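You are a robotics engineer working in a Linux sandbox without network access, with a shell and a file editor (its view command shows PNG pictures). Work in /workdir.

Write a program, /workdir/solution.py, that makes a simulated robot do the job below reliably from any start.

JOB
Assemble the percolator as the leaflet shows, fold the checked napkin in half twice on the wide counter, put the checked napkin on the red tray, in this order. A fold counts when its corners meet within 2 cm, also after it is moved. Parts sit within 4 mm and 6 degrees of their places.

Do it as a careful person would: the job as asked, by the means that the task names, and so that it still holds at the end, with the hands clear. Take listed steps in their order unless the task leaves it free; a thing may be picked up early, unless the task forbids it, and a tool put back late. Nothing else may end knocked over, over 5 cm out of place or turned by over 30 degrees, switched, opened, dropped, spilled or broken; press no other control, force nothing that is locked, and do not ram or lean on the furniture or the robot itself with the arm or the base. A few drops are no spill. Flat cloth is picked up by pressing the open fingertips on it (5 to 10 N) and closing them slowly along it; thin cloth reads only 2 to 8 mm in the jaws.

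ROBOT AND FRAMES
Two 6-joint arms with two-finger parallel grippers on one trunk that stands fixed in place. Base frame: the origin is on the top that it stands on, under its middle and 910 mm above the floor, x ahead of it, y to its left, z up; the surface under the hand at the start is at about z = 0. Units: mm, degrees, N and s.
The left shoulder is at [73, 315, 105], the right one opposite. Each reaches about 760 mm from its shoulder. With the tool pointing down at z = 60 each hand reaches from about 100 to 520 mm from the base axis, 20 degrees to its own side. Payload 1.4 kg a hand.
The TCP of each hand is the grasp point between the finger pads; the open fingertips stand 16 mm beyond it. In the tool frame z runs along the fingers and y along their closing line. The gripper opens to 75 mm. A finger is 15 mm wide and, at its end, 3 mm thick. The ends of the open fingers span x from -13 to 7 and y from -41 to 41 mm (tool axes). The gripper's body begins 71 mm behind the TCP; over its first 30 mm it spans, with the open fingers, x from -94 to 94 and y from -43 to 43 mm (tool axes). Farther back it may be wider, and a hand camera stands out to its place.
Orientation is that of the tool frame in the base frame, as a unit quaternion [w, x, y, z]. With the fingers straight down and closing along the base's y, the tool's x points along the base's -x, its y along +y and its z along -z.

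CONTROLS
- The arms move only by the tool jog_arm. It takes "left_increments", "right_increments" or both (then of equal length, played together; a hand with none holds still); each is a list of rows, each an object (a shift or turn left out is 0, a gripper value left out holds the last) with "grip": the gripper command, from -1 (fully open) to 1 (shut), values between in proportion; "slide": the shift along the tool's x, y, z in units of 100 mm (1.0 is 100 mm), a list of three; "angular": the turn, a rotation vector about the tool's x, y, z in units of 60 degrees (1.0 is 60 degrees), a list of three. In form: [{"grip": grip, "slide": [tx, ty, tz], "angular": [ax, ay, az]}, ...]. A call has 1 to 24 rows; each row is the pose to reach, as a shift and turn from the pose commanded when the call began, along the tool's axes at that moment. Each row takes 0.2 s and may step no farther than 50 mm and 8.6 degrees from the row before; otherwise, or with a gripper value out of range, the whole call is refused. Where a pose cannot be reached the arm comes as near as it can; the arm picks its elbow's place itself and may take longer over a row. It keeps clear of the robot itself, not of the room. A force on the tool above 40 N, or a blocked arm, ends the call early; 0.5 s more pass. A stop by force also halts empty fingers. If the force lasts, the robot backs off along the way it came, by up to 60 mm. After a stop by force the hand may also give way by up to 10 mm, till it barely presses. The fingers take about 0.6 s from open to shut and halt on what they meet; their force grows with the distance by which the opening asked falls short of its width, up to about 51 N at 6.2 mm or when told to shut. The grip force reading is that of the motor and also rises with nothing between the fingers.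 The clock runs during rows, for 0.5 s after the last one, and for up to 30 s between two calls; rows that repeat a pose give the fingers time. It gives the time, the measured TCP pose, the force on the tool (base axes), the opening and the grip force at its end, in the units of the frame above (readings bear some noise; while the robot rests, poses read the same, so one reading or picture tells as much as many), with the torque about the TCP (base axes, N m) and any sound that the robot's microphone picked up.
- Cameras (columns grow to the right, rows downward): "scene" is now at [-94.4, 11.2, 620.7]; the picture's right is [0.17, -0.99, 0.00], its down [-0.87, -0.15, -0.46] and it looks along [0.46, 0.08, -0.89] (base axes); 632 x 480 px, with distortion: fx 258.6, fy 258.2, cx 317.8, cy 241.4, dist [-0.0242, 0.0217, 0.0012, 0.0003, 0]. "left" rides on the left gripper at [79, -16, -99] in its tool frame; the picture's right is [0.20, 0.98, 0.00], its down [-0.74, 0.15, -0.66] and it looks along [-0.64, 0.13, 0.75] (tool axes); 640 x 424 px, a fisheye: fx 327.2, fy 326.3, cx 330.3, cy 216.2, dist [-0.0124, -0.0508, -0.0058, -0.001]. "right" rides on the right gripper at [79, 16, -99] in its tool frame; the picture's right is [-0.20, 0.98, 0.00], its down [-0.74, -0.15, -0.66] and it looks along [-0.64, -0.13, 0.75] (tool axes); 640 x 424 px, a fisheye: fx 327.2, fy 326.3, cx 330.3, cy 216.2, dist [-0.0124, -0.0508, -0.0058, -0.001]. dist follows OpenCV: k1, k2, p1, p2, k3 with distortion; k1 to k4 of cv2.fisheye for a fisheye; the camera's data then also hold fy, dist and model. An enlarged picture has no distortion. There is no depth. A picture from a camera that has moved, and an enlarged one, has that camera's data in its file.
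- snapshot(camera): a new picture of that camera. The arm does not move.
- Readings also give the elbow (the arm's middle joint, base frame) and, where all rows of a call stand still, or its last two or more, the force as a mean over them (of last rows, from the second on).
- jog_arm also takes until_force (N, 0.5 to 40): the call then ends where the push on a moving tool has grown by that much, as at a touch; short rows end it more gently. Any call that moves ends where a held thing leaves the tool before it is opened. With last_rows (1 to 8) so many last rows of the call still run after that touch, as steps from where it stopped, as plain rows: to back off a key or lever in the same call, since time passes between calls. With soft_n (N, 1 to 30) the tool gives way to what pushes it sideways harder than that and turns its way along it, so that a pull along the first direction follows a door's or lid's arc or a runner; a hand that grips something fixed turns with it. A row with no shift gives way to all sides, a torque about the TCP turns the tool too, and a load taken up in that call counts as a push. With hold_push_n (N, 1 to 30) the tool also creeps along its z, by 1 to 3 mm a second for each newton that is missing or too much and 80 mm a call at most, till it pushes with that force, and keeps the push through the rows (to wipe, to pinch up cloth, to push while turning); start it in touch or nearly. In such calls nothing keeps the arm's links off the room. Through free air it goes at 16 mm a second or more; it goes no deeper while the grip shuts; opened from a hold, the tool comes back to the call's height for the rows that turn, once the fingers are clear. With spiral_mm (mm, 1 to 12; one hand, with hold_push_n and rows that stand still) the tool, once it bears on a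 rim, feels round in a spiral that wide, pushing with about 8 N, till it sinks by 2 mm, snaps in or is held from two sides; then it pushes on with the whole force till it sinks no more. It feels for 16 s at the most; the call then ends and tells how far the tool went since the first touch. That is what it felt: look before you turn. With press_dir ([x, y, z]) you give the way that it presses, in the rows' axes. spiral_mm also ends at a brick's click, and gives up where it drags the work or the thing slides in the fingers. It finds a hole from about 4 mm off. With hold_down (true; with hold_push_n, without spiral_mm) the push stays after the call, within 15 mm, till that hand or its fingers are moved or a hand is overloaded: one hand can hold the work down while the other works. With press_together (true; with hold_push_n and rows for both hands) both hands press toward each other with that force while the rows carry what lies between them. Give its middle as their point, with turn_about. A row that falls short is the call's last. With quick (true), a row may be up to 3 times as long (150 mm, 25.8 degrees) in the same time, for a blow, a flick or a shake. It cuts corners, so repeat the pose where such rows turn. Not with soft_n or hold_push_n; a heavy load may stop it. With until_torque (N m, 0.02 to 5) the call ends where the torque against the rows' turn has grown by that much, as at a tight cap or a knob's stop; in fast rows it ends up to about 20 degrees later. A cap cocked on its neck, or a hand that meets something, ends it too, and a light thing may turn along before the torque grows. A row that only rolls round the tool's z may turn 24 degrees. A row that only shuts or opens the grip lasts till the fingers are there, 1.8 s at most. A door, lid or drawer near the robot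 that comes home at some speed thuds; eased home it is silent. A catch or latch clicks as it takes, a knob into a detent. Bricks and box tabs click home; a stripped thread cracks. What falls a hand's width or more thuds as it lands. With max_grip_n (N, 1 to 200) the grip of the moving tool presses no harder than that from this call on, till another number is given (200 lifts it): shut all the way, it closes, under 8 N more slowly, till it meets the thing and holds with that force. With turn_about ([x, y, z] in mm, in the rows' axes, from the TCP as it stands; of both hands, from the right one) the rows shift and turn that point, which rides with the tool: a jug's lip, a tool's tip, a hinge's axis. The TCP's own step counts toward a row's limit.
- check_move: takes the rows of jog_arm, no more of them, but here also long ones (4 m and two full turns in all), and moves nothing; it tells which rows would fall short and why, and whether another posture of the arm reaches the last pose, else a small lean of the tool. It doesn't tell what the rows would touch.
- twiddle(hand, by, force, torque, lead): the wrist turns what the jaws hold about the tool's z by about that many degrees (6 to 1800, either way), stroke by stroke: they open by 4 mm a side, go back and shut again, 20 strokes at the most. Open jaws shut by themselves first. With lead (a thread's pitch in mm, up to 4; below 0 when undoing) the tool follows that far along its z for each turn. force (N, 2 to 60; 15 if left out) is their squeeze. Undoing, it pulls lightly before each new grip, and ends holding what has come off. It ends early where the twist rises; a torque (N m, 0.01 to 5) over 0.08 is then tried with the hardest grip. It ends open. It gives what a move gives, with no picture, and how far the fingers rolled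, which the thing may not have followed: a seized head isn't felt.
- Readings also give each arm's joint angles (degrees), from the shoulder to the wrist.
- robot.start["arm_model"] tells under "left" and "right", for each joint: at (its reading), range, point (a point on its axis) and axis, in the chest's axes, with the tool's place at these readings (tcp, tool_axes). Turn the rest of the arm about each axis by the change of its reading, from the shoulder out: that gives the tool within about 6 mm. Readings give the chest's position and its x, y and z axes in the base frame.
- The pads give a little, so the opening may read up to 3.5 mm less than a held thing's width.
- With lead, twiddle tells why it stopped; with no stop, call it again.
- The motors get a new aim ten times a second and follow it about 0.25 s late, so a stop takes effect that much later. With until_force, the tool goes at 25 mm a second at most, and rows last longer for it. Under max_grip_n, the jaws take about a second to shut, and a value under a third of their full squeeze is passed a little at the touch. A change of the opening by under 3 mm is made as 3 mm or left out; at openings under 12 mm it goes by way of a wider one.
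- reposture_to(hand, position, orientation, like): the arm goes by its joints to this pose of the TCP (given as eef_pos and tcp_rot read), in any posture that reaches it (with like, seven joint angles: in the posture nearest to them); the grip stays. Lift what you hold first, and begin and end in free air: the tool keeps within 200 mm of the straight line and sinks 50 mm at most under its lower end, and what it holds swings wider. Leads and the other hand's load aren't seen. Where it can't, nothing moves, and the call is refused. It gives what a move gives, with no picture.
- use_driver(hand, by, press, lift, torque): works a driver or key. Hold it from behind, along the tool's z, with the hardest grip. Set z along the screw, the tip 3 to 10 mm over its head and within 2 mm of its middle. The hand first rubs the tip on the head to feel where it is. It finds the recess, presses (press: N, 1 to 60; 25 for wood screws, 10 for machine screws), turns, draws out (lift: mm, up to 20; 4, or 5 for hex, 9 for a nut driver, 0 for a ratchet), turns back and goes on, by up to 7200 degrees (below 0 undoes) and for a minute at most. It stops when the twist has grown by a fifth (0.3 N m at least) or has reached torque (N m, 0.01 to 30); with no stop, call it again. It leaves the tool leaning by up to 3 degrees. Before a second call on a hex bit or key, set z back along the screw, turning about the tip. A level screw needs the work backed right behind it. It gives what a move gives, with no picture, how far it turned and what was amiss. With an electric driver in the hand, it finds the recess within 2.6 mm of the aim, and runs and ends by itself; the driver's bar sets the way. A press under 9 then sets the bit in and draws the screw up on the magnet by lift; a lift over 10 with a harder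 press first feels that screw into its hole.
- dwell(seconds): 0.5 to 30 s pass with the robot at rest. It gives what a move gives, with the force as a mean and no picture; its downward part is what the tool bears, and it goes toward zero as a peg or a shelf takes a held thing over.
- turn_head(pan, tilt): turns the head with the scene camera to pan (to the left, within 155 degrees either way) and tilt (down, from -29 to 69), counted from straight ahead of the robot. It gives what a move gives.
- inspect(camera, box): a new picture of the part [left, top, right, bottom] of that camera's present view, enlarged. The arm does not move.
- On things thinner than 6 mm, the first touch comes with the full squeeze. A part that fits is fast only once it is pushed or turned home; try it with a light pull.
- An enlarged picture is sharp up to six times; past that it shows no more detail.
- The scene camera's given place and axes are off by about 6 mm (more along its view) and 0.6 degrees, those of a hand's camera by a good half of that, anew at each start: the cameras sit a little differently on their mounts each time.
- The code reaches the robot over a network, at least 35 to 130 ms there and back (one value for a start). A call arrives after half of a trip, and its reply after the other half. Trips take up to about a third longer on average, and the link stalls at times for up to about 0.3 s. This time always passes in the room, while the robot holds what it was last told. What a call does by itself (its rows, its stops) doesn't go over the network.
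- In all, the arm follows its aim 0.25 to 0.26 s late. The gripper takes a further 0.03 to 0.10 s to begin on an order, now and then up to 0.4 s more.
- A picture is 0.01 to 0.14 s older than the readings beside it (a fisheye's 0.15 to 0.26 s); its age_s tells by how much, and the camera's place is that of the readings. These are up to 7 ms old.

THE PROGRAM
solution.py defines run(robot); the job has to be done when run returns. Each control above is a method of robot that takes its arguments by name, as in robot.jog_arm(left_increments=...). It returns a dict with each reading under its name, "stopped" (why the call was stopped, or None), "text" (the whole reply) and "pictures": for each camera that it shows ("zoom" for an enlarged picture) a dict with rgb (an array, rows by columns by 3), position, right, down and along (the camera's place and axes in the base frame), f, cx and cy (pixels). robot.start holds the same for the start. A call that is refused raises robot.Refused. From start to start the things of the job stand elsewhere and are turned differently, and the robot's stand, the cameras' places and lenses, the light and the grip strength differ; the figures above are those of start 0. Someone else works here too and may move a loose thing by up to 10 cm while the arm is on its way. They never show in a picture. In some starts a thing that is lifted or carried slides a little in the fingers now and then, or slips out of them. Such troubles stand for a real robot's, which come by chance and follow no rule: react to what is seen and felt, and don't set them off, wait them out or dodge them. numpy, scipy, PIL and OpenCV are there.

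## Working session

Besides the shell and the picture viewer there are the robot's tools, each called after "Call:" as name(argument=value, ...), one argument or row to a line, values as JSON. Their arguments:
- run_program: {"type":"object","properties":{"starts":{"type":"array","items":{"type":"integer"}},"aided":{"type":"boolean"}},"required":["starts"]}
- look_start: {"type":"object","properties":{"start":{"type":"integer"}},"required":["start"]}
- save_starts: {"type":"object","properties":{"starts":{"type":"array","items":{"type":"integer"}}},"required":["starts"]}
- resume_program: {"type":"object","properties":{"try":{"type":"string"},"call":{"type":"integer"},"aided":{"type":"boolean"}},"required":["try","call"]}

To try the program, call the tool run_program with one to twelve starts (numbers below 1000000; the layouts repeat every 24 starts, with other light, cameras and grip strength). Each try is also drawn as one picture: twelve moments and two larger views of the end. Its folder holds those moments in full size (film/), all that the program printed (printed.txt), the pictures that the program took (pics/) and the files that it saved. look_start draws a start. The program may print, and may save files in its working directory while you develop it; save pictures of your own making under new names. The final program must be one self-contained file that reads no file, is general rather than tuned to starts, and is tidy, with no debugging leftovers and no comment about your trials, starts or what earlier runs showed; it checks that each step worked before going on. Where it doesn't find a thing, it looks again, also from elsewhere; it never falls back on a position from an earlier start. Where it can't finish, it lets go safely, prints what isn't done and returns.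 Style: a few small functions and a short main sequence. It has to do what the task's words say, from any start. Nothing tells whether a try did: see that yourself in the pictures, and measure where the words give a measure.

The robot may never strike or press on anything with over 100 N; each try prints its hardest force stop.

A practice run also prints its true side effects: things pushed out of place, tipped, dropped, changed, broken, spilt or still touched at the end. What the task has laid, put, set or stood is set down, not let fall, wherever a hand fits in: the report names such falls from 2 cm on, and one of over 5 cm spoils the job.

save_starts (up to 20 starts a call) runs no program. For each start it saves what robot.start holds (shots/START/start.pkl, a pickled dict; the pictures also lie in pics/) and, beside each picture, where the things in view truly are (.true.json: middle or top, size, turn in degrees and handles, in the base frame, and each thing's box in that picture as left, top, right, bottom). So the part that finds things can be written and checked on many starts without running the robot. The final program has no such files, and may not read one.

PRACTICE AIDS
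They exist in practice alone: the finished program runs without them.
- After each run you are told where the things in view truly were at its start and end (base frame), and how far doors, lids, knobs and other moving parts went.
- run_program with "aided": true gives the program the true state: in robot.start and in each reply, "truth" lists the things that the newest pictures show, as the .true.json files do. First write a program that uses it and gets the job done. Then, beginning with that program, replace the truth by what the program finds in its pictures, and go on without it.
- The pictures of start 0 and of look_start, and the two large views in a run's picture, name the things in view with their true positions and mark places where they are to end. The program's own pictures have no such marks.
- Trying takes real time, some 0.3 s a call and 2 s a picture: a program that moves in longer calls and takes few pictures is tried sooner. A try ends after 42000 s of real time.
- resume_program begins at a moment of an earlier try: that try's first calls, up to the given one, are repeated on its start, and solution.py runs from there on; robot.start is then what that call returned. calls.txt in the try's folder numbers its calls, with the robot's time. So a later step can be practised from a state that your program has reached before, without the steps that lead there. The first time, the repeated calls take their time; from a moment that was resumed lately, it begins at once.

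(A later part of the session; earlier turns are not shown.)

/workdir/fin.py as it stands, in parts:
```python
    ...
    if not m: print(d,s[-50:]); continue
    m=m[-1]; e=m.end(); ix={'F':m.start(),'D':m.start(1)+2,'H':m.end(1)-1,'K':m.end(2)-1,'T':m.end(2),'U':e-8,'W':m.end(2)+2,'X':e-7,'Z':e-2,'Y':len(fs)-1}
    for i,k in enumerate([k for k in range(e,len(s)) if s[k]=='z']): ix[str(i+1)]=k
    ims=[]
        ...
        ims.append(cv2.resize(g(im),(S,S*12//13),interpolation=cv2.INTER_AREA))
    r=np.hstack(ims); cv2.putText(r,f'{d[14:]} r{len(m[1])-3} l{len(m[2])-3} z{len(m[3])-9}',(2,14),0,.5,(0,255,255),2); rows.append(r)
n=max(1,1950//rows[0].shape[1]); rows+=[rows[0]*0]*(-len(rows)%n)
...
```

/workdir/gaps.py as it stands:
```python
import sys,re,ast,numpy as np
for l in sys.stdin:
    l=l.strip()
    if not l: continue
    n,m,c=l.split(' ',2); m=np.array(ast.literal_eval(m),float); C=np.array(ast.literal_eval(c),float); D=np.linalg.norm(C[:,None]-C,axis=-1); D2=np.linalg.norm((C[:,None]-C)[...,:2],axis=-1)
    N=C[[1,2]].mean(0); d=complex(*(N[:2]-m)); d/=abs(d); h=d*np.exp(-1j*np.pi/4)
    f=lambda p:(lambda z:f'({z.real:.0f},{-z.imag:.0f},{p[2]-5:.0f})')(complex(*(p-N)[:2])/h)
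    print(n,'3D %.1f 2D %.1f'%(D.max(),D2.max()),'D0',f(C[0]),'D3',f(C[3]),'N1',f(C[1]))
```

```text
truly, at the end (base frame, mm): percolator middle [441.0, 119.0, 58.0], turned -131.0 degrees; percolator lid middle [435.0, 112.0, 129.0], turned 119.0 degrees; checked napkin middle [314.0, 392.0, 8.0], its own corners [[237.0, 316.0, 7.0], [236.0, 315.0, 5.0], [229.0, 324.0, 5.0], [233.0, 314.0, 16.0]], 27% lying open; wide counter top [400.0, 70.0, 0.0], turned -90.0 degrees; red tray top [339.0, 412.0, 4.0], turned -178.0 degrees; microwave time dial middle [236.0, -468.0, 149.0], turned to 0.0 degrees (shut 0.0, open 330.0); microwave door middle [481.0, -493.0, 144.0], turned to 0.0 degrees (shut 0.0, open 100.0); microwave stop button middle [258.0, -477.0, 47.0], slid to -0.0 (shut 0.0, open 2.0); red tray middle [339.0, 412.0, 6.0], turned -178.0 degrees; microwave start button middle [214.0, -477.0, 47.0], slid to -0.0 (shut 0.0, open 2.0); glass dish middle [425.0, -678.0, 296.0], turned 180.0 degrees
truly, parts that move: microwave door turns from 0 (shut) to 100 (open) degrees: 0 at the start, 0 to 0 on the way, 0 at the end; microwave time dial turns from 0 (shut) to 330 (open) degrees: 0 at the start, 0 to 0 on the way, 0 at the end; microwave stop button slides from 0 (shut) to 2 (open) mm: -0 at the start, -0 to -0 on the way, -0 at the end; microwave start button slides from 0 (shut) to 2 (open) mm: -0 at the start, -0 to -0 on the way, -0 at the end; microwave turntable turns from 0 (shut) to 90 (open) degrees: 0 at the start, 0 to 0 on the way, 0 at the end; toaster cancel button slides from 0 (shut) to 2 (open) mm: -0 at the start, -0 to -0 on the way, -0 at the end; toaster browning dial turns from 0 (shut) to 250 (open) degrees: 100 at the start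, 100 to 100 on the way, 100 at the end

start 292: the program ran to its end; ended at 597 s after 451 calls; force stops 0; side effects: none; picture: runs/186_start292/film.png
truly, at the start (base frame, mm): percolator middle [410.0, 139.0, 58.0], turned -155.0 degrees; pump stem middle [406.0, 322.0, 56.0], turned -88.0 degrees; coil spring middle [348.0, 385.0, 12.0], turned -88.0 degrees; coffee strainer middle [408.0, 449.0, 22.0], turned -88.0 degrees; spreader disc middle [276.0, 445.0, 10.0], turned -88.0 degrees; percolator lid middle [288.0, 321.0, 24.0], turned -88.0 degrees; checked napkin middle [375.0, -202.0, 0.0], its own corners [[186.0, -38.0, 1.0], [214.0, -380.0, 1.0], [555.0, -359.0, 1.0], [527.0, -17.0, 1.0]], 100% lying open; wide counter top [400.0, 20.0, 0.0], turned -90.0 degrees; red tray top [344.0, 381.0, 4.0], turned -88.0 degrees; red tray middle [344.0, 381.0, 6.0], turned -88.0 degrees; microwave door middle [481.0, -543.0, 144.0], turned to 0.0 degrees (shut 0.0, open 100.0); orange t-shirt middle [195.0, 744.0, 2.0], its own corners (two of the hem, then the upper outer ends) [[362.0, 975.0, 2.0], [29.0, 975.0, 2.0], [-57.0, 629.0, 3.0], [447.0, 629.0, 3.0]], the middle of its top edge [195.0, 541.0, 2.0], 100% lying open; microwave time dial middle [236.0, -518.0, 149.0], turned to 0.0 degrees (shut 0.0, open 330.0); microwave start button middle [214.0, -527.0, 47.0], slid to -0.0 (shut 0.0, open 2.0); microwave turntable middle [472.0, -713.0, 49.0], turned to 0.0 degrees (shut 0.0, open 90.0); splint basket middle [630.0, 630.0, 43.0], turned -180.0 degrees
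truly, at the end (base frame, mm): percolator middle [409.0, 141.0, 58.0], turned -157.0 degrees; percolator lid middle [400.0, 137.0, 129.0], turned -120.0 degrees; checked napkin middle [340.0, 380.0, 9.0], its own corners [[286.0, 278.0, 14.0], [289.0, 290.0, 5.0], [286.0, 290.0, 5.0], [278.0, 292.0, 16.0]], 27% lying open; wide counter top [400.0, 20.0, 0.0], turned -90.0 degrees; red tray top [344.0, 381.0, 4.0], turned -88.0 degrees; microwave time dial middle [236.0, -518.0, 149.0], turned to 0.0 degrees (shut 0.0, open 330.0); microwave door middle [481.0, -543.0, 144.0], turned to 0.0 degrees (shut 0.0, open 100.0); red tray middle [344.0, 381.0, 6.0], turned -88.0 degrees; microwave stop button middle [258.0, -527.0, 47.0], slid to -0.0 (shut 0.0, open 2.0); microwave start button middle [214.0, -527.0, 47.0], slid to -0.0 (shut 0.0, open 2.0)
truly, parts that move: microwave door turns from 0 (shut) to 100 (open) degrees: 0 at the start, 0 to 0 on the way, 0 at the end; microwave time dial turns from 0 (shut) to 330 (open) degrees: 0 at the start, 0 to 0 on the way, 0 at the end; microwave start button slides from 0 (shut) to 2 (open) mm: -0 at the start, -0 to -0 on the way, -0 at the end; microwave turntable turns from 0 (shut) to 90 (open) degrees: 0 at the start, 0 to 0 on the way, 0 at the end; microwave stop button slides from 0 (shut) to 2 (open) mm: -0 at the start, -0 to -0 on the way, -0 at the end; toaster cancel button slides from 0 (shut) to 2 (open) mm: -0 at the start, -0 to -0 on the way, -0 at the end

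start 293: the program ran to its end; ended at 653 s after 498 calls; force stops 0; side effects: none; picture: runs/186_start293/film.png
truly, at the start (base frame, mm): percolator middle [386.0, 98.0, 58.0], turned -168.0 degrees; pump stem middle [278.0, 461.0, 56.0], turned 86.0 degrees; coil spring middle [329.0, 393.0, 12.0], turned 86.0 degrees; coffee strainer middle [263.0, 336.0, 22.0], turned 86.0 degrees; spreader disc middle [394.0, 326.0, 10.0], turned 86.0 degrees; percolator lid middle [395.0, 450.0, 24.0], turned 86.0 degrees; checked napkin middle [353.0, -197.0, 0.0], its own corners [[136.0, -73.0, 1.0], [228.0, -403.0, 1.0], [560.0, -318.0, 1.0], [468.0, 12.0, 1.0]], 100% lying open; wide counter top [400.0, 70.0, 0.0], turned -90.0 degrees; red tray top [333.0, 397.0, 4.0], turned 86.0 degrees; red tray middle [333.0, 397.0, 6.0], turned 86.0 degrees; microwave door middle [481.0, -493.0, 144.0], turned to 0.0 degrees (shut 0.0, open 100.0); microwave time dial middle [236.0, -468.0, 149.0], turned to 0.0 degrees (shut 0.0, open 330.0); microwave stop button middle [258.0, -477.0, 47.0], slid to -0.0 (shut 0.0, open 2.0); orange t-shirt middle [195.0, 794.0, 2.0], its own corners (two of the hem, then the upper outer ends) [[362.0, 1025.0, 2.0], [29.0, 1025.0, 2.0], [-57.0, 679.0, 3.0], [447.0, 679.0, 3.0]], the middle of its top edge [195.0, 591.0, 2.0], 100% lying open; microwave start button middle [214.0, -477.0, 47.0], slid to -0.0 (shut 0.0, open 2.0); microwave turntable middle [472.0, -663.0, 49.0], turned to 0.0 degrees (shut 0.0, open 90.0)
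truly, at the end (base frame, mm): percolator middle [386.0, 97.0, 58.0], turned -168.0 degrees; percolator lid middle [377.0, 95.0, 129.0], turned 30.0 degrees; checked napkin middle [317.0, 384.0, 8.0], its own corners [[226.0, 316.0, 11.0], [237.0, 309.0, 5.0], [230.0, 319.0, 6.0], [221.0, 333.0, 15.0]], 27% lying open; red tray top [333.0, 397.0, 4.0], turned 86.0 degrees; microwave time dial middle [236.0, -468.0, 149.0], turned to 0.0 degrees (shut 0.0, open 330.0); microwave door middle [481.0, -493.0, 144.0], turned to 0.0 degrees (shut 0.0, open 100.0); microwave stop button middle [258.0, -477.0, 47.0], slid to -0.0 (shut 0.0, open 2.0); red tray middle [333.0, 397.0, 6.0], turned 86.0 degrees; microwave start button middle [214.0, -477.0, 47.0], slid to -0.0 (shut 0.0, open 2.0); glass dish middle [425.0, -678.0, 296.0], turned 180.0 degrees
truly, parts that move: microwave door turns from 0 (shut) to 100 (open) degrees: 0 at the start, 0 to 0 on the way, 0 at the end; microwave time dial turns from 0 (shut) to 330 (open) degrees: 0 at the start, 0 to 0 on the way, 0 at the end; microwave stop button slides from 0 (shut) to 2 (open) mm: -0 at the start, -0 to -0 on the way, -0 at the end; microwave start button slides from 0 (shut) to 2 (open) mm: -0 at the start, -0 to -0 on the way, -0 at the end; microwave turntable turns from 0 (shut) to 90 (open) degrees: 0 at the start, 0 to 0 on the way, 0 at the end; toaster cancel button slides from 0 (shut) to 2 (open) mm: -0 at the start, -0 to -0 on the way, -0 at the end; toaster browning dial turns from 0 (shut) to 250 (open) degrees: 100 at the start, 100 to 100 on the way, 100 at the end

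start 294: the program ran to its end; ended at 650 s after 509 calls; force stops 0; side effects: none; picture: runs/186_start294/film.png
truly, at the start (base frame, mm): percolator middle [397.0, 113.0, 58.0], turned 34.0 degrees; pump stem middle [277.0, 458.0, 56.0], turned 101.0 degrees; coil spring middle [344.0, 405.0, 12.0], turned 101.0 degrees; coffee strainer middle [295.0, 333.0, 22.0], turned 101.0 degrees; spreader disc middle [425.0, 357.0, 10.0], turned 101.0 degrees; percolator lid middle [393.0, 478.0, 24.0], turned 101.0 degrees; checked napkin middle [400.0, -146.0, 0.0], its own corners [[220.0, 28.0, 1.0], [229.0, -316.0, 1.0], [571.0, -312.0, 1.0], [562.0, 31.0, 1.0]], 100% lying open; wide counter top [400.0, 70.0, 0.0], turned -90.0 degrees; red tray top [347.0, 410.0, 4.0], turned 101.0 degrees; red tray middle [347.0, 410.0, 6.0], turned 101.0 degrees; microwave door middle [481.0, -493.0, 144.0], turned to 0.0 degrees (shut 0.0, open 100.0); microwave time dial middle [236.0, -468.0, 149.0], turned to 0.0 degrees (shut 0.0, open 330.0); microwave stop button middle [258.0, -477.0, 47.0], slid to -0.0 (shut 0.0, open 2.0); microwave start button middle [214.0, -477.0, 47.0], slid to -0.0 (shut 0.0, open 2.0); orange t-shirt middle [195.0, 794.0, 2.0], its own corners (two of the hem, then the upper outer ends) [[362.0, 1025.0, 2.0], [29.0, 1025.0, 2.0], [-57.0, 679.0, 3.0], [447.0, 679.0, 3.0]], the middle of its top edge [195.0, 591.0, 2.0], 100% lying open; microwave turntable middle [472.0, -663.0, 49.0], turned to 0.0 degrees (shut 0.0, open 90.0)
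truly, at the end (base frame, mm): percolator middle [396.0, 115.0, 58.0], turned 32.0 degrees; percolator lid middle [405.0, 120.0, 129.0], turned 44.0 degrees; checked napkin middle [325.0, 422.0, 8.0], its own corners [[268.0, 327.0, 12.0], [261.0, 332.0, 5.0], [256.0, 336.0, 5.0], [261.0, 333.0, 14.0]], 26% lying open; wide counter top [400.0, 70.0, 0.0], turned -90.0 degrees; red tray top [347.0, 410.0, 4.0], turned 101.0 degrees; microwave time dial middle [236.0, -468.0, 149.0], turned to 0.0 degrees (shut 0.0, open 330.0); microwave door middle [481.0, -493.0, 144.0], turned to 0.0 degrees (shut 0.0, open 100.0); microwave stop button middle [258.0, -477.0, 47.0], slid to -0.0 (shut 0.0, open 2.0); glass dish middle [425.0, -678.0, 296.0], turned 180.0 degrees; microwave start button middle [214.0, -477.0, 47.0], slid to -0.0 (shut 0.0, open 2.0); red tray middle [347.0, 410.0, 6.0], turned 101.0 degrees; percolator leaflet middle [627.0, 272.0, 133.0], turned -90.0 degrees
truly, parts that move: microwave door turns from 0 (shut) to 100 (open) degrees: 0 at the start, 0 to 0 on the way, 0 at the end; microwave time dial turns from 0 (shut) to 330 (open) degrees: 0 at the start, 0 to 0 on the way, 0 at the end; microwave stop button slides from 0 (shut) to 2 (open) mm: -0 at the start, -0 to -0 on the way, -0 at the end; microwave start button slides from 0 (shut) to 2 (open) mm: -0 at the start, -0 to -0 on the way, -0 at the end; microwave turntable turns from 0 (shut) to 90 (open) degrees: 0 at the start, 0 to 0 on the way, 0 at the end; toaster cancel button slides from 0 (shut) to 2 (open) mm: -0 at the start, -0 to -0 on the way, -0 at the end; toaster browning dial turns from 0 (shut) to 250 (open) degrees: 100 at the start, 100 to 100 on the way, 100 at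 the end

start 295: the program ran to its end; ended at 692 s after 538 calls; force stops 0; side effects: none; picture: runs/186_start295/film.png
truly, at the start (base frame, mm): percolator middle [326.0, 106.0, 58.0], turned -173.0 degrees; pump stem middle [414.0, 278.0, 56.0], turned -81.0 degrees; coil spring middle [348.0, 333.0, 12.0], turned -81.0 degrees; coffee strainer middle [400.0, 404.0, 22.0], turned -81.0 degrees; spreader disc middle [270.0, 384.0, 10.0], turned -81.0 degrees; percolator lid middle [297.0, 262.0, 24.0], turned -81.0 degrees; checked napkin middle [375.0, -177.0, 0.0], its own corners [[173.0, -30.0, 1.0], [229.0, -368.0, 1.0], [568.0, -318.0, 1.0], [511.0, 20.0, 1.0]], 100% lying open; wide counter top [400.0, 70.0, 0.0], turned -90.0 degrees; red tray top [345.0, 328.0, 4.0], turned -81.0 degrees; red tray middle [345.0, 328.0, 6.0], turned -81.0 degrees; microwave door middle [481.0, -493.0, 144.0], turned to 0.0 degrees (shut 0.0, open 100.0); microwave time dial middle [236.0, -468.0, 149.0], turned to 0.0 degrees (shut 0.0, open 330.0); microwave stop button middle [258.0, -477.0, 47.0], slid to -0.0 (shut 0.0, open 2.0); percolator leaflet middle [659.0, 262.0, 133.0], turned -88.0 degrees; microwave start button middle [214.0, -477.0, 47.0], slid to -0.0 (shut 0.0, open 2.0); microwave turntable middle [472.0, -663.0, 49.0], turned to 0.0 degrees (shut 0.0, open 90.0)
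truly, at the end (base frame, mm): percolator middle [326.0, 106.0, 58.0], turned -174.0 degrees; percolator lid middle [316.0, 105.0, 129.0], turned -111.0 degrees; checked napkin middle [348.0, 317.0, 9.0], its own corners [[441.0, 271.0, 7.0], [440.0, 252.0, 5.0], [441.0, 246.0, 6.0], [439.0, 261.0, 17.0]], 27% lying open; wide counter top [400.0, 70.0, 0.0], turned -90.0 degrees; red tray top [345.0, 328.0, 4.0], turned -81.0 degrees; microwave time dial middle [236.0, -468.0, 149.0], turned to 0.0 degrees (shut 0.0, open 330.0); microwave door middle [481.0, -493.0, 144.0], turned to 0.0 degrees (shut 0.0, open 100.0); microwave stop button middle [258.0, -477.0, 47.0], slid to -0.0 (shut 0.0, open 2.0); red tray middle [345.0, 328.0, 6.0], turned -81.0 degrees; microwave start button middle [214.0, -477.0, 47.0], slid to -0.0 (shut 0.0, open 2.0); glass dish middle [425.0, -678.0, 296.0], turned 180.0 degrees
truly, parts that move: microwave door turns from 0 (shut) to 100 (open) degrees: 0 at the start, 0 to 0 on the way, 0 at the end; microwave time dial turns from 0 (shut) to 330 (open) degrees: 0 at the start, 0 to 0 on the way, 0 at the end; microwave stop button slides from 0 (shut) to 2 (open) mm: -0 at the start, -0 to -0 on the way, -0 at the end; microwave start button slides from 0 (shut) to 2 (open) mm: -0 at the start, -0 to -0 on the way, -0 at the end; microwave turntable turns from 0 (shut) to 90 (open) degrees: 0 at the start, 0 to 0 on the way, 0 at the end; toaster cancel button slides from 0 (shut) to 2 (open) mm: -0 at the start, -0 to -0 on the way, -0 at the end; toaster browning dial turns from 0 (shut) to 250 (open) degrees: 100 at the start, 100 to 100 on the way, 100 at the end

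start 296: the program ran to its end; ended at 685 s after 538 calls; force stops 0; side effects: none; picture: runs/186_start296/film.png
truly, at the start (base frame, mm): percolator middle [333.0, 38.0, 58.0], turned 175.0 degrees; pump stem middle [242.0, 242.0, 56.0], turned 173.0 degrees; coil spring middle [312.0, 290.0, 12.0], turned 173.0 degrees; coffee strainer middle [366.0, 221.0, 22.0], turned 173.0 degrees; spreader disc middle [382.0, 352.0, 10.0], turned 173.0 degrees; percolator lid middle [258.0, 359.0, 24.0], turned 173.0 degrees; checked napkin middle [330.0, -194.0, 0.0], its own corners [[121.0, -56.0, 1.0], [193.0, -391.0, 1.0], [529.0, -326.0, 1.0], [457.0, 9.0, 1.0]], 100% lying open; wide counter top [350.0, 20.0, 0.0], turned -90.0 degrees; red tray top [309.0, 294.0, 4.0], turned 173.0 degrees; red tray middle [309.0, 294.0, 6.0], turned 173.0 degrees; microwave door middle [431.0, -543.0, 144.0], turned to 0.0 degrees (shut 0.0, open 100.0); microwave stop button middle [208.0, -527.0, 47.0], slid to -0.0 (shut 0.0, open 2.0); microwave time dial middle [186.0, -518.0, 149.0], turned to 0.0 degrees (shut 0.0, open 330.0); percolator leaflet middle [671.0, 124.0, 133.0], turned -88.0 degrees; microwave start button middle [164.0, -527.0, 47.0], slid to -0.0 (shut 0.0, open 2.0); splint basket middle [580.0, 630.0, 43.0], turned -180.0 degrees
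truly, at the end (base frame, mm): percolator middle [335.0, 38.0, 58.0], turned 175.0 degrees; percolator lid middle [325.0, 39.0, 129.0], turned 88.0 degrees; checked napkin middle [286.0, 291.0, 9.0], its own corners [[231.0, 194.0, 13.0], [236.0, 195.0, 5.0], [230.0, 196.0, 5.0], [225.0, 201.0, 15.0]], 25% lying open; red tray top [309.0, 294.0, 4.0], turned 173.0 degrees; microwave time dial middle [186.0, -518.0, 149.0], turned to 0.0 degrees (shut 0.0, open 330.0); microwave door middle [431.0, -543.0, 144.0], turned to 0.0 degrees (shut 0.0, open 100.0); red tray middle [309.0, 294.0, 6.0], turned 173.0 degrees; microwave stop button middle [208.0, -527.0, 47.0], slid to -0.0 (shut 0.0, open 2.0); microwave start button middle [164.0, -527.0, 47.0], slid to -0.0 (shut 0.0, open 2.0); glass dish middle [375.0, -728.0, 296.0], turned 180.0 degrees
truly, parts that move: microwave door turns from 0 (shut) to 100 (open) degrees: 0 at the start, 0 to 0 on the way, 0 at the end; microwave stop button slides from 0 (shut) to 2 (open) mm: -0 at the start, -0 to -0 on the way, -0 at the end; microwave time dial turns from 0 (shut) to 330 (open) degrees: 0 at the start, 0 to 0 on the way, 0 at the end; microwave start button slides from 0 (shut) to 2 (open) mm: -0 at the start, -0 to -0 on the way, -0 at the end; toaster cancel button slides from 0 (shut) to 2 (open) mm: -0 at the start, -0 to -0 on the way, -0 at the end; microwave turntable turns from 0 (shut) to 90 (open) degrees: 0 at the start, 0 to 0 on the way, 0 at the end; back bar stool seat turns from -90 (shut) to 90 (open) degrees: 0 at the start, 0 to 0 on the way, 0 at the end; toaster browning dial turns from 0 (shut) to 250 (open) degrees: 100 at the start, 100 to 100 on the way, 100 at the end
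Trying again: the pump stem is not where it was seen

start 297: the program ran to its end; ended at 627 s after 476 calls; force stops 0; side effects: none; picture: runs/186_start297/film.png
truly, at the start (base frame, mm): percolator middle [412.0, 113.0, 58.0], turned 174.0 degrees; pump stem middle [229.0, 399.0, 56.0], turned 104.0 degrees; coil spring middle [299.0, 351.0, 12.0], turned 104.0 degrees; coffee strainer middle [253.0, 276.0, 22.0], turned 104.0 degrees; spreader disc middle [381.0, 307.0, 10.0], turned 104.0 degrees; percolator lid middle [344.0, 426.0, 24.0], turned 104.0 degrees; checked napkin middle [390.0, -178.0, 0.0], its own corners [[193.0, -23.0, 1.0], [237.0, -364.0, 1.0], [577.0, -326.0, 1.0], [533.0, 14.0, 1.0]], 100% lying open; wide counter top [400.0, 70.0, 0.0], turned -90.0 degrees; red tray top [301.0, 355.0, 4.0], turned 104.0 degrees; microwave door middle [481.0, -493.0, 144.0], turned to 0.0 degrees (shut 0.0, open 100.0); red tray middle [301.0, 355.0, 6.0], turned 104.0 degrees; microwave time dial middle [236.0, -468.0, 149.0], turned to 0.0 degrees (shut 0.0, open 330.0); microwave stop button middle [258.0, -477.0, 47.0], slid to -0.0 (shut 0.0, open 2.0); microwave start button middle [214.0, -477.0, 47.0], slid to -0.0 (shut 0.0, open 2.0); orange t-shirt middle [195.0, 794.0, 2.0], its own corners (two of the hem, then the upper outer ends) [[362.0, 1025.0, 2.0], [29.0, 1025.0, 2.0], [-57.0, 679.0, 3.0], [447.0, 679.0, 3.0]], the middle of its top edge [195.0, 591.0, 2.0], 100% lying open; microwave turntable middle [472.0, -663.0, 49.0], turned to 0.0 degrees (shut 0.0, open 90.0)
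truly, at the end (base frame, mm): percolator middle [412.0, 112.0, 58.0], turned 174.0 degrees; percolator lid middle [402.0, 113.0, 129.0], turned 51.0 degrees; checked napkin middle [289.0, 364.0, 9.0], its own corners [[238.0, 268.0, 6.0], [247.0, 267.0, 5.0], [238.0, 271.0, 5.0], [236.0, 267.0, 14.0]], 26% lying open; wide counter top [400.0, 70.0, 0.0], turned -90.0 degrees; red tray top [302.0, 355.0, 4.0], turned 104.0 degrees; microwave time dial middle [236.0, -468.0, 149.0], turned to 0.0 degrees (shut 0.0, open 330.0); microwave door middle [481.0, -493.0, 144.0], turned to 0.0 degrees (shut 0.0, open 100.0); red tray middle [302.0, 355.0, 6.0], turned 104.0 degrees; microwave stop button middle [258.0, -477.0, 47.0], slid to -0.0 (shut 0.0, open 2.0); microwave start button middle [214.0, -477.0, 47.0], slid to -0.0 (shut 0.0, open 2.0); glass dish middle [425.0, -678.0, 296.0], turned 180.0 degrees
truly, parts that move: microwave door turns from 0 (shut) to 100 (open) degrees: 0 at the start, 0 to 0 on the way, 0 at the end; microwave time dial turns from 0 (shut) to 330 (open) degrees: 0 at the start, 0 to 0 on the way, 0 at the end; microwave stop button slides from 0 (shut) to 2 (open) mm: -0 at the start, -0 to -0 on the way, -0 at the end; microwave start button slides from 0 (shut) to 2 (open) mm: -0 at the start, -0 to -0 on the way, -0 at the end; microwave turntable turns from 0 (shut) to 90 (open) degrees: 0 at the start, 0 to 0 on the way, 0 at the end; toaster cancel button slides from 0 (shut) to 2 (open) mm: -0 at the start, -0 to -0 on the way, -0 at the end; toaster browning dial turns from 0 (shut) to 250 (open) degrees: 100 at the start, 100 to 100 on the way, 100 at the end
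Trying again: stopped in row 4 (left hand): the held thing left the tool; the commanded pose is now the measured one

start 298: the program ran to its end; ended at 659 s after 521 calls; force stops 0; side effects: none; picture: runs/186_start298/film.png
truly, at the start (base frame, mm): percolator middle [355.0, 202.0, 58.0], turned 6.0 degrees; pump stem middle [195.0, 376.0, 56.0], turned 176.0 degrees; coil spring middle [263.0, 428.0, 12.0], turned 176.0 degrees; coffee strainer middle [320.0, 362.0, 22.0], turned 176.0 degrees; spreader disc middle [329.0, 494.0, 10.0], turned 176.0 degrees; percolator lid middle [205.0, 494.0, 24.0], turned 176.0 degrees; checked napkin middle [373.0, -142.0, 0.0], its own corners [[209.0, 47.0, 1.0], [188.0, -295.0, 1.0], [529.0, -323.0, 1.0], [550.0, 19.0, 1.0]], 100% lying open; wide counter top [400.0, 120.0, 0.0], turned -90.0 degrees; red tray top [259.0, 432.0, 4.0], turned 176.0 degrees; microwave door middle [481.0, -443.0, 144.0], turned to 0.0 degrees (shut 0.0, open 100.0); microwave stop button middle [258.0, -427.0, 47.0], slid to -0.0 (shut 0.0, open 2.0); red tray middle [259.0, 432.0, 6.0], turned 176.0 degrees; microwave start button middle [214.0, -427.0, 47.0], slid to -0.0 (shut 0.0, open 2.0); orange t-shirt middle [195.0, 844.0, 2.0], its own corners (two of the hem, then the upper outer ends) [[362.0, 1075.0, 2.0], [29.0, 1075.0, 2.0], [-57.0, 729.0, 3.0], [447.0, 729.0, 3.0]], the middle of its top edge [195.0, 641.0, 2.0], 100% lying open; microwave turntable middle [472.0, -614.0, 49.0], turned to 0.0 degrees (shut 0.0, open 90.0); toaster cancel button middle [-10.0, -445.0, 38.0], slid to -0.0 (shut 0.0, open 2.0)
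truly, at the end (base frame, mm): percolator middle [356.0, 203.0, 58.0], turned 5.0 degrees; percolator lid middle [365.0, 204.0, 129.0], turned 106.0 degrees; checked napkin middle [254.0, 424.0, 7.0], its own corners [[175.0, 342.0, 5.0], [170.0, 351.0, 5.0], [165.0, 356.0, 6.0], [170.0, 344.0, 5.0]], 27% lying open; wide counter top [400.0, 120.0, 0.0], turned -90.0 degrees; red tray top [259.0, 432.0, 4.0], turned 176.0 degrees; microwave time dial middle [236.0, -418.0, 149.0], turned to 0.0 degrees (shut 0.0, open 330.0); microwave door middle [481.0, -443.0, 144.0], turned to 0.0 degrees (shut 0.0, open 100.0); microwave stop button middle [258.0, -427.0, 47.0], slid to -0.0 (shut 0.0, open 2.0); glass dish middle [425.0, -628.0, 296.0], turned 180.0 degrees; microwave start button middle [214.0, -427.0, 47.0], slid to -0.0 (shut 0.0, open 2.0); red tray middle [259.0, 432.0, 6.0], turned 176.0 degrees; percolator leaflet middle [606.0, 335.0, 133.0], turned -104.0 degrees
truly, parts that move: microwave door turns from 0 (shut) to 100 (open) degrees: 0 at the start, 0 to 0 on the way, 0 at the end; microwave stop button slides from 0 (shut) to 2 (open) mm: -0 at the start, -0 to -0 on the way, -0 at the end; microwave start button slides from 0 (shut) to 2 (open) mm: -0 at the start, -0 to -0 on the way, -0 at the end; microwave turntable turns from 0 (shut) to 90 (open) degrees: 0 at the start, 0 to 0 on the way, 0 at the end; toaster cancel button slides from 0 (shut) to 2 (open) mm: -0 at the start, -0 to -0 on the way, -0 at the end; microwave time dial turns from 0 (shut) to 330 (open) degrees: 0 at the start, 0 to 0 on the way, 0 at the end; toaster browning dial turns from 0 (shut) to 250 (open) degrees: 100 at the start, 100 to 100 on the way, 100 at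 the end; peninsula middle drawer slides from 0 (shut) to 382 (open) mm: 0 at the start, 0 to 0 on the way, 0 at the end

start 299: the program ran to its end; ended at 683 s after 540 calls; force stops 0; side effects: none; picture: runs/186_start299/film.png
truly, at the start (base frame, mm): percolator middle [404.0, 77.0, 58.0], turned 5.0 degrees; pump stem middle [363.0, 315.0, 56.0], turned -113.0 degrees; coil spring middle [336.0, 396.0, 12.0], turned -113.0 degrees; coffee strainer middle [417.0, 429.0, 22.0], turned -113.0 degrees; spreader disc middle [295.0, 480.0, 10.0], turned -113.0 degrees; percolator lid middle [254.0, 362.0, 24.0], turned -113.0 degrees; checked napkin middle [370.0, -179.0, 0.0], its own corners [[169.0, -30.0, 1.0], [223.0, -369.0, 1.0], [562.0, -322.0, 1.0], [508.0, 17.0, 1.0]], 100% lying open; wide counter top [400.0, 70.0, 0.0], turned -90.0 degrees; red tray top [330.0, 393.0, 4.0], turned -113.0 degrees; red tray middle [330.0, 393.0, 6.0], turned -113.0 degrees; microwave door middle [481.0, -493.0, 144.0], turned to 0.0 degrees (shut 0.0, open 100.0); microwave time dial middle [236.0, -468.0, 149.0], turned to 0.0 degrees (shut 0.0, open 330.0); microwave stop button middle [258.0, -477.0, 47.0], slid to -0.0 (shut 0.0, open 2.0); microwave start button middle [214.0, -477.0, 47.0], slid to -0.0 (shut 0.0, open 2.0); percolator leaflet middle [710.0, 234.0, 133.0], turned -89.0 degrees; microwave turntable middle [472.0, -663.0, 49.0], turned to 0.0 degrees (shut 0.0, open 90.0)
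truly, at the end (base frame, mm): percolator middle [405.0, 77.0, 58.0], turned 5.0 degrees; percolator lid middle [414.0, 77.0, 129.0], turned 166.0 degrees; checked napkin middle [311.0, 386.0, 7.0], its own corners [[205.0, 342.0, 11.0], [210.0, 343.0, 5.0], [208.0, 352.0, 5.0], [205.0, 347.0, 11.0]], 26% lying open; wide counter top [400.0, 70.0, 0.0], turned -90.0 degrees; red tray top [330.0, 393.0, 4.0], turned -113.0 degrees; microwave time dial middle [236.0, -468.0, 149.0], turned to 0.0 degrees (shut 0.0, open 330.0); microwave door middle [481.0, -493.0, 144.0], turned to 0.0 degrees (shut 0.0, open 100.0); microwave stop button middle [258.0, -477.0, 47.0], slid to -0.0 (shut 0.0, open 2.0); microwave start button middle [214.0, -477.0, 47.0], slid to -0.0 (shut 0.0, open 2.0); red tray middle [330.0, 393.0, 6.0], turned -113.0 degrees; glass dish middle [425.0, -678.0, 296.0], turned 180.0 degrees
truly, parts that move: microwave door turns from 0 (shut) to 100 (open) degrees: 0 at the start, 0 to 0 on the way, 0 at the end; microwave time dial turns from 0 (shut) to 330 (open) degrees: 0 at the start, 0 to 0 on the way, 0 at the end; microwave stop button slides from 0 (shut) to 2 (open) mm: -0 at the start, -0 to -0 on the way, -0 at the end; microwave start button slides from 0 (shut) to 2 (open) mm: -0 at the start, -0 to -0 on the way, -0 at the end; microwave turntable turns from 0 (shut) to 90 (open) degrees: 0 at the start, 0 to 0 on the way, 0 at the end; toaster cancel button slides from 0 (shut) to 2 (open) mm: -0 at the start, -0 to -0 on the way, -0 at the end; toaster browning dial turns from 0 (shut) to 250 (open) degrees: 100 at the start, 100 to 100 on the way, 100 at the end; toaster lever slides from 0 (shut) to 76 (open) mm: -0 at the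 start, -0 to -0 on the way, -0 at the end
```

```bash
cd /workdir && mkdir -p ends && cat > ends/186.txt <<'E'
288 289,338 [[264,225,6],[262,231,5],[259,233,5],[254,225,7]]
289 311,316 [[366,225,21],[365,226,5],[363,221,6],[368,227,17]]
290 296,284 [[222,204,8],[222,204,5],[215,210,5],[219,200,16]]
291 314,392 [[237,316,7],[236,315,5],[229,324,5],[233,314,16]]
292 340,380 [[286,278,14],[289,290,5],[286,290,5],[278,292,16]]
293 317,384 [[226,316,11],[237,309,5],[230,319,6],[221,333,15]]
294 325,422 [[268,327,12],[261,332,5],[256,336,5],[261,333,14]]
295 348,317 [[441,271,7],[440,252,5],[441,246,6],[439,261,17]]
296 286,291 [[231,194,13],[236,195,5],[230,196,5],[225,201,15]]
297 289,364 [[238,268,6],[247,267,5],[238,271,5],[236,267,14]]
298 254,424 [[175,342,5],[170,351,5],[165,356,6],[170,344,5]]
299 311,386 [[205,342,11],[210,343,5],[208,352,5],[205,347,11]]
E
python3 gaps.py < ends/186.txt; python3 fin.py HXZY 240 runs/186_start*
```

```text
288 3D 10.2 2D 10.0 D0 (0,-8,1) D3 (9,-3,2) N1 (-1,-2,0)
289 3D 16.1 2D 7.8 D0 (-2,-2,16) D3 (-4,-3,12) N1 (-3,-0,0)
290 3D 15.4 2D 10.8 D0 (-4,-3,3) D3 (-1,-7,11) N1 (-4,-3,0)
291 3D 15.4 2D 11.4 D0 (-5,-3,2) D3 (-1,-5,11) N1 (-4,-4,0)
292 3D 16.2 2D 16.1 D0 (5,-11,9) D3 (9,4,11) N1 (-1,-0,0)
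293 3D 30.5 2D 28.8 D0 (8,1,6) D3 (14,18,10) N1 (-4,-5,0)
294 3D 16.6 2D 15.0 D0 (-8,-8,7) D3 (-2,-1,9) N1 (-2,-2,0)
295 3D 25.0 2D 25.0 D0 (-22,-4,2) D3 (-12,-0,12) N1 (-3,0,0)
296 3D 16.0 2D 12.5 D0 (2,-1,8) D3 (6,7,10) N1 (-3,-1,0)
297 3D 14.2 2D 11.0 D0 (5,1,1) D3 (7,0,9) N1 (-4,-3,0)
298 3D 17.2 2D 17.2 D0 (-9,-11,0) D3 (-3,-9,0) N1 (-3,-2,0)
299 3D 12.0 2D 10.4 D0 (1,-7,6) D3 (3,-2,6) N1 (-3,-4,0)
```

View /workdir/pics/m.png

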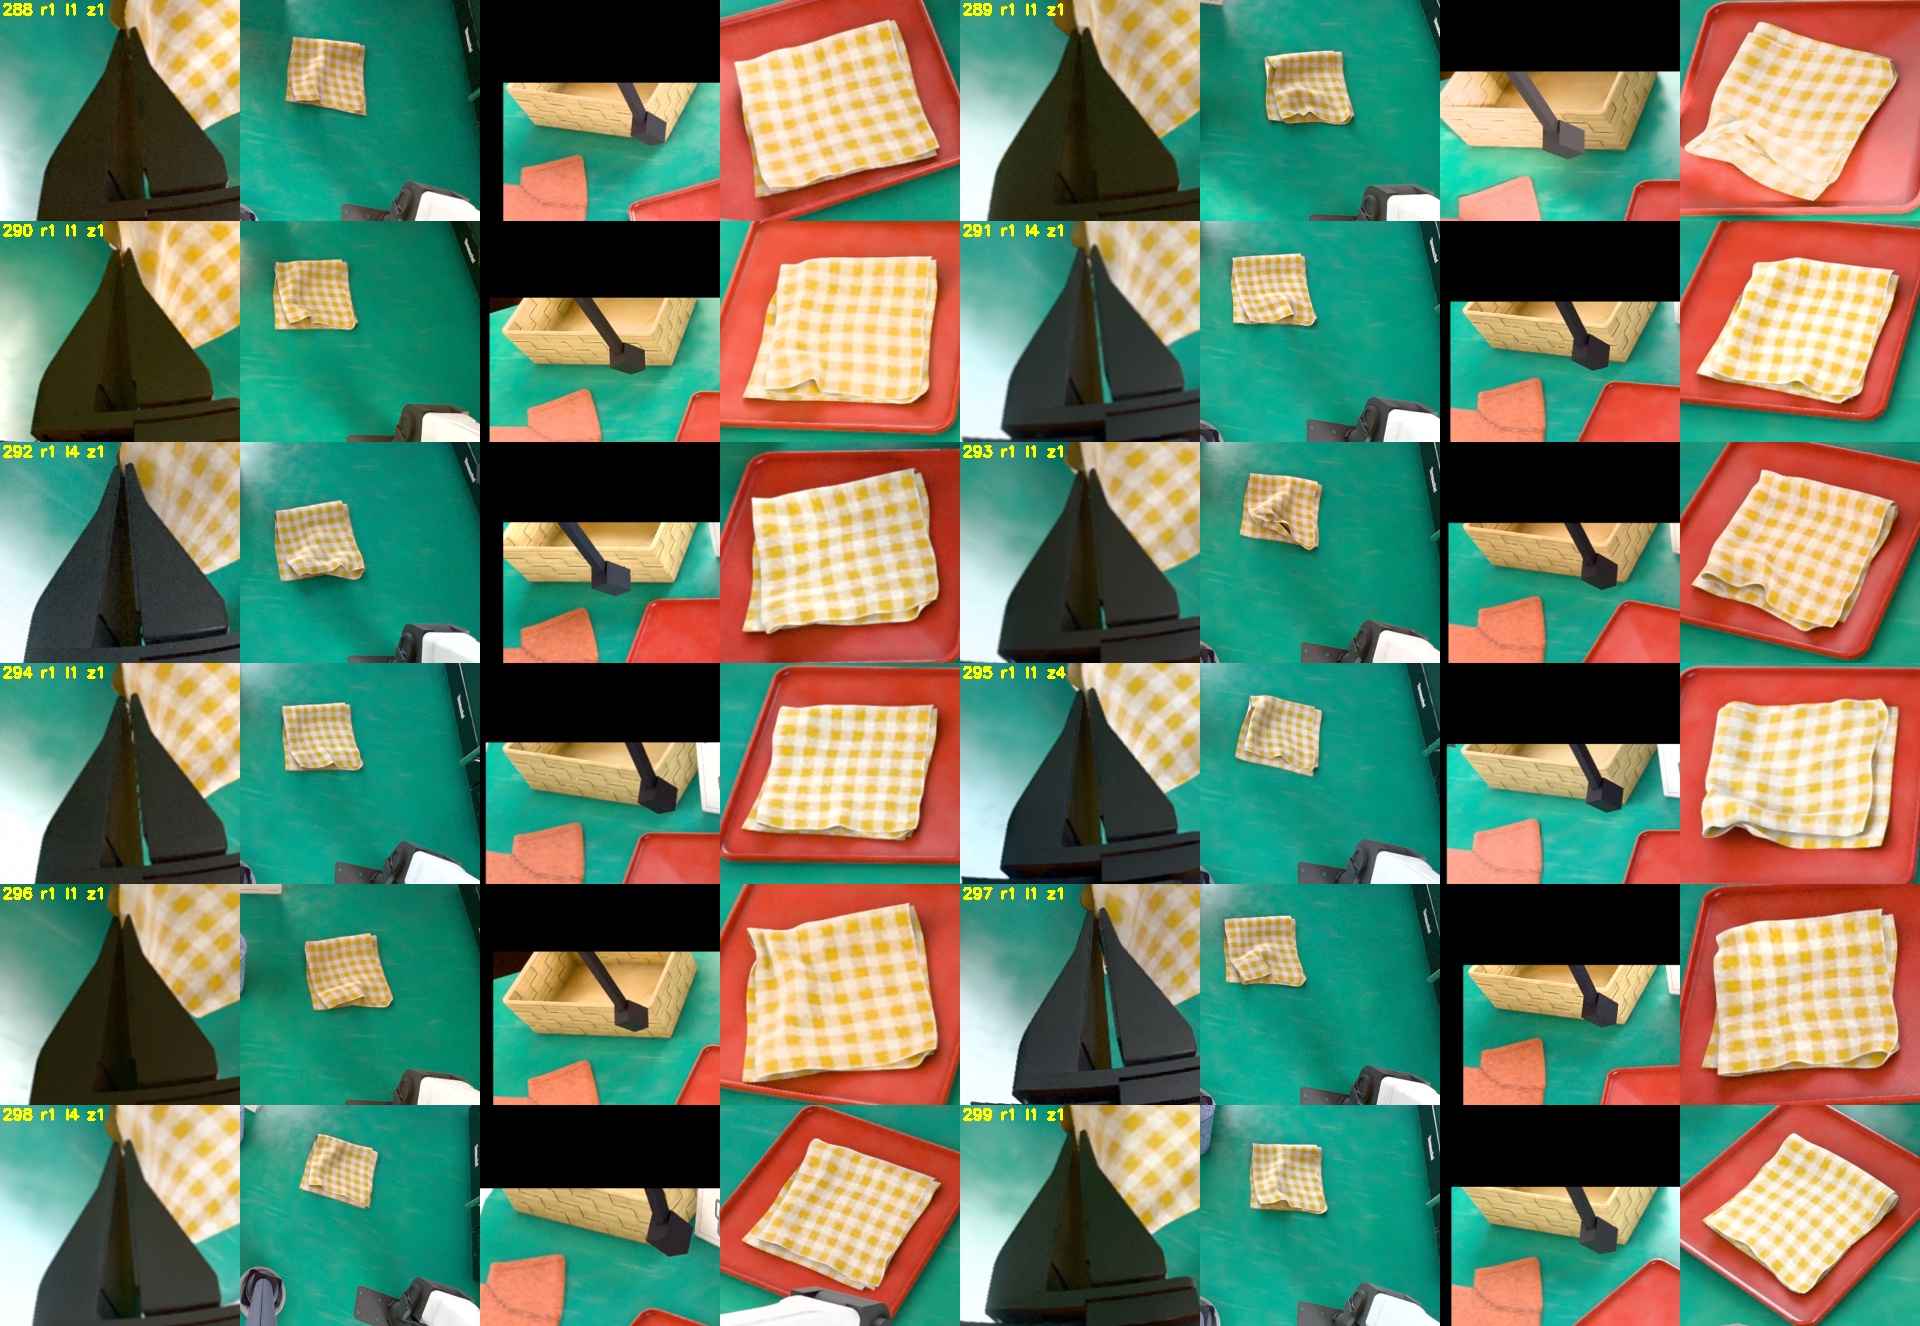

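```bash
cd /workdir && sed -i "s/(z{9,})/(z{10,})/; s/e=m.end();/e=m.end()-1;/; s/range(e,len(s))/range(e+1,len(s))/; s/len(m\[3\])-9/len(m[3])-10/" fin.py && python3 fin.py FTWXZ123456Y 320 runs/186_start293 runs/186_start295 && python3 - <<'E'
import cv2,numpy as np
im=cv2.imread('/workdir/pics/m.png'); w=im.shape[1]//2; h=im.shape[0]//2
cv2.imwrite('/workdir/pics/m.png',np.vstack([im[:h,:w],im[:h,w:],im[h:,:w],im[h:,w:]]))
E
```

```text
(no output)
```

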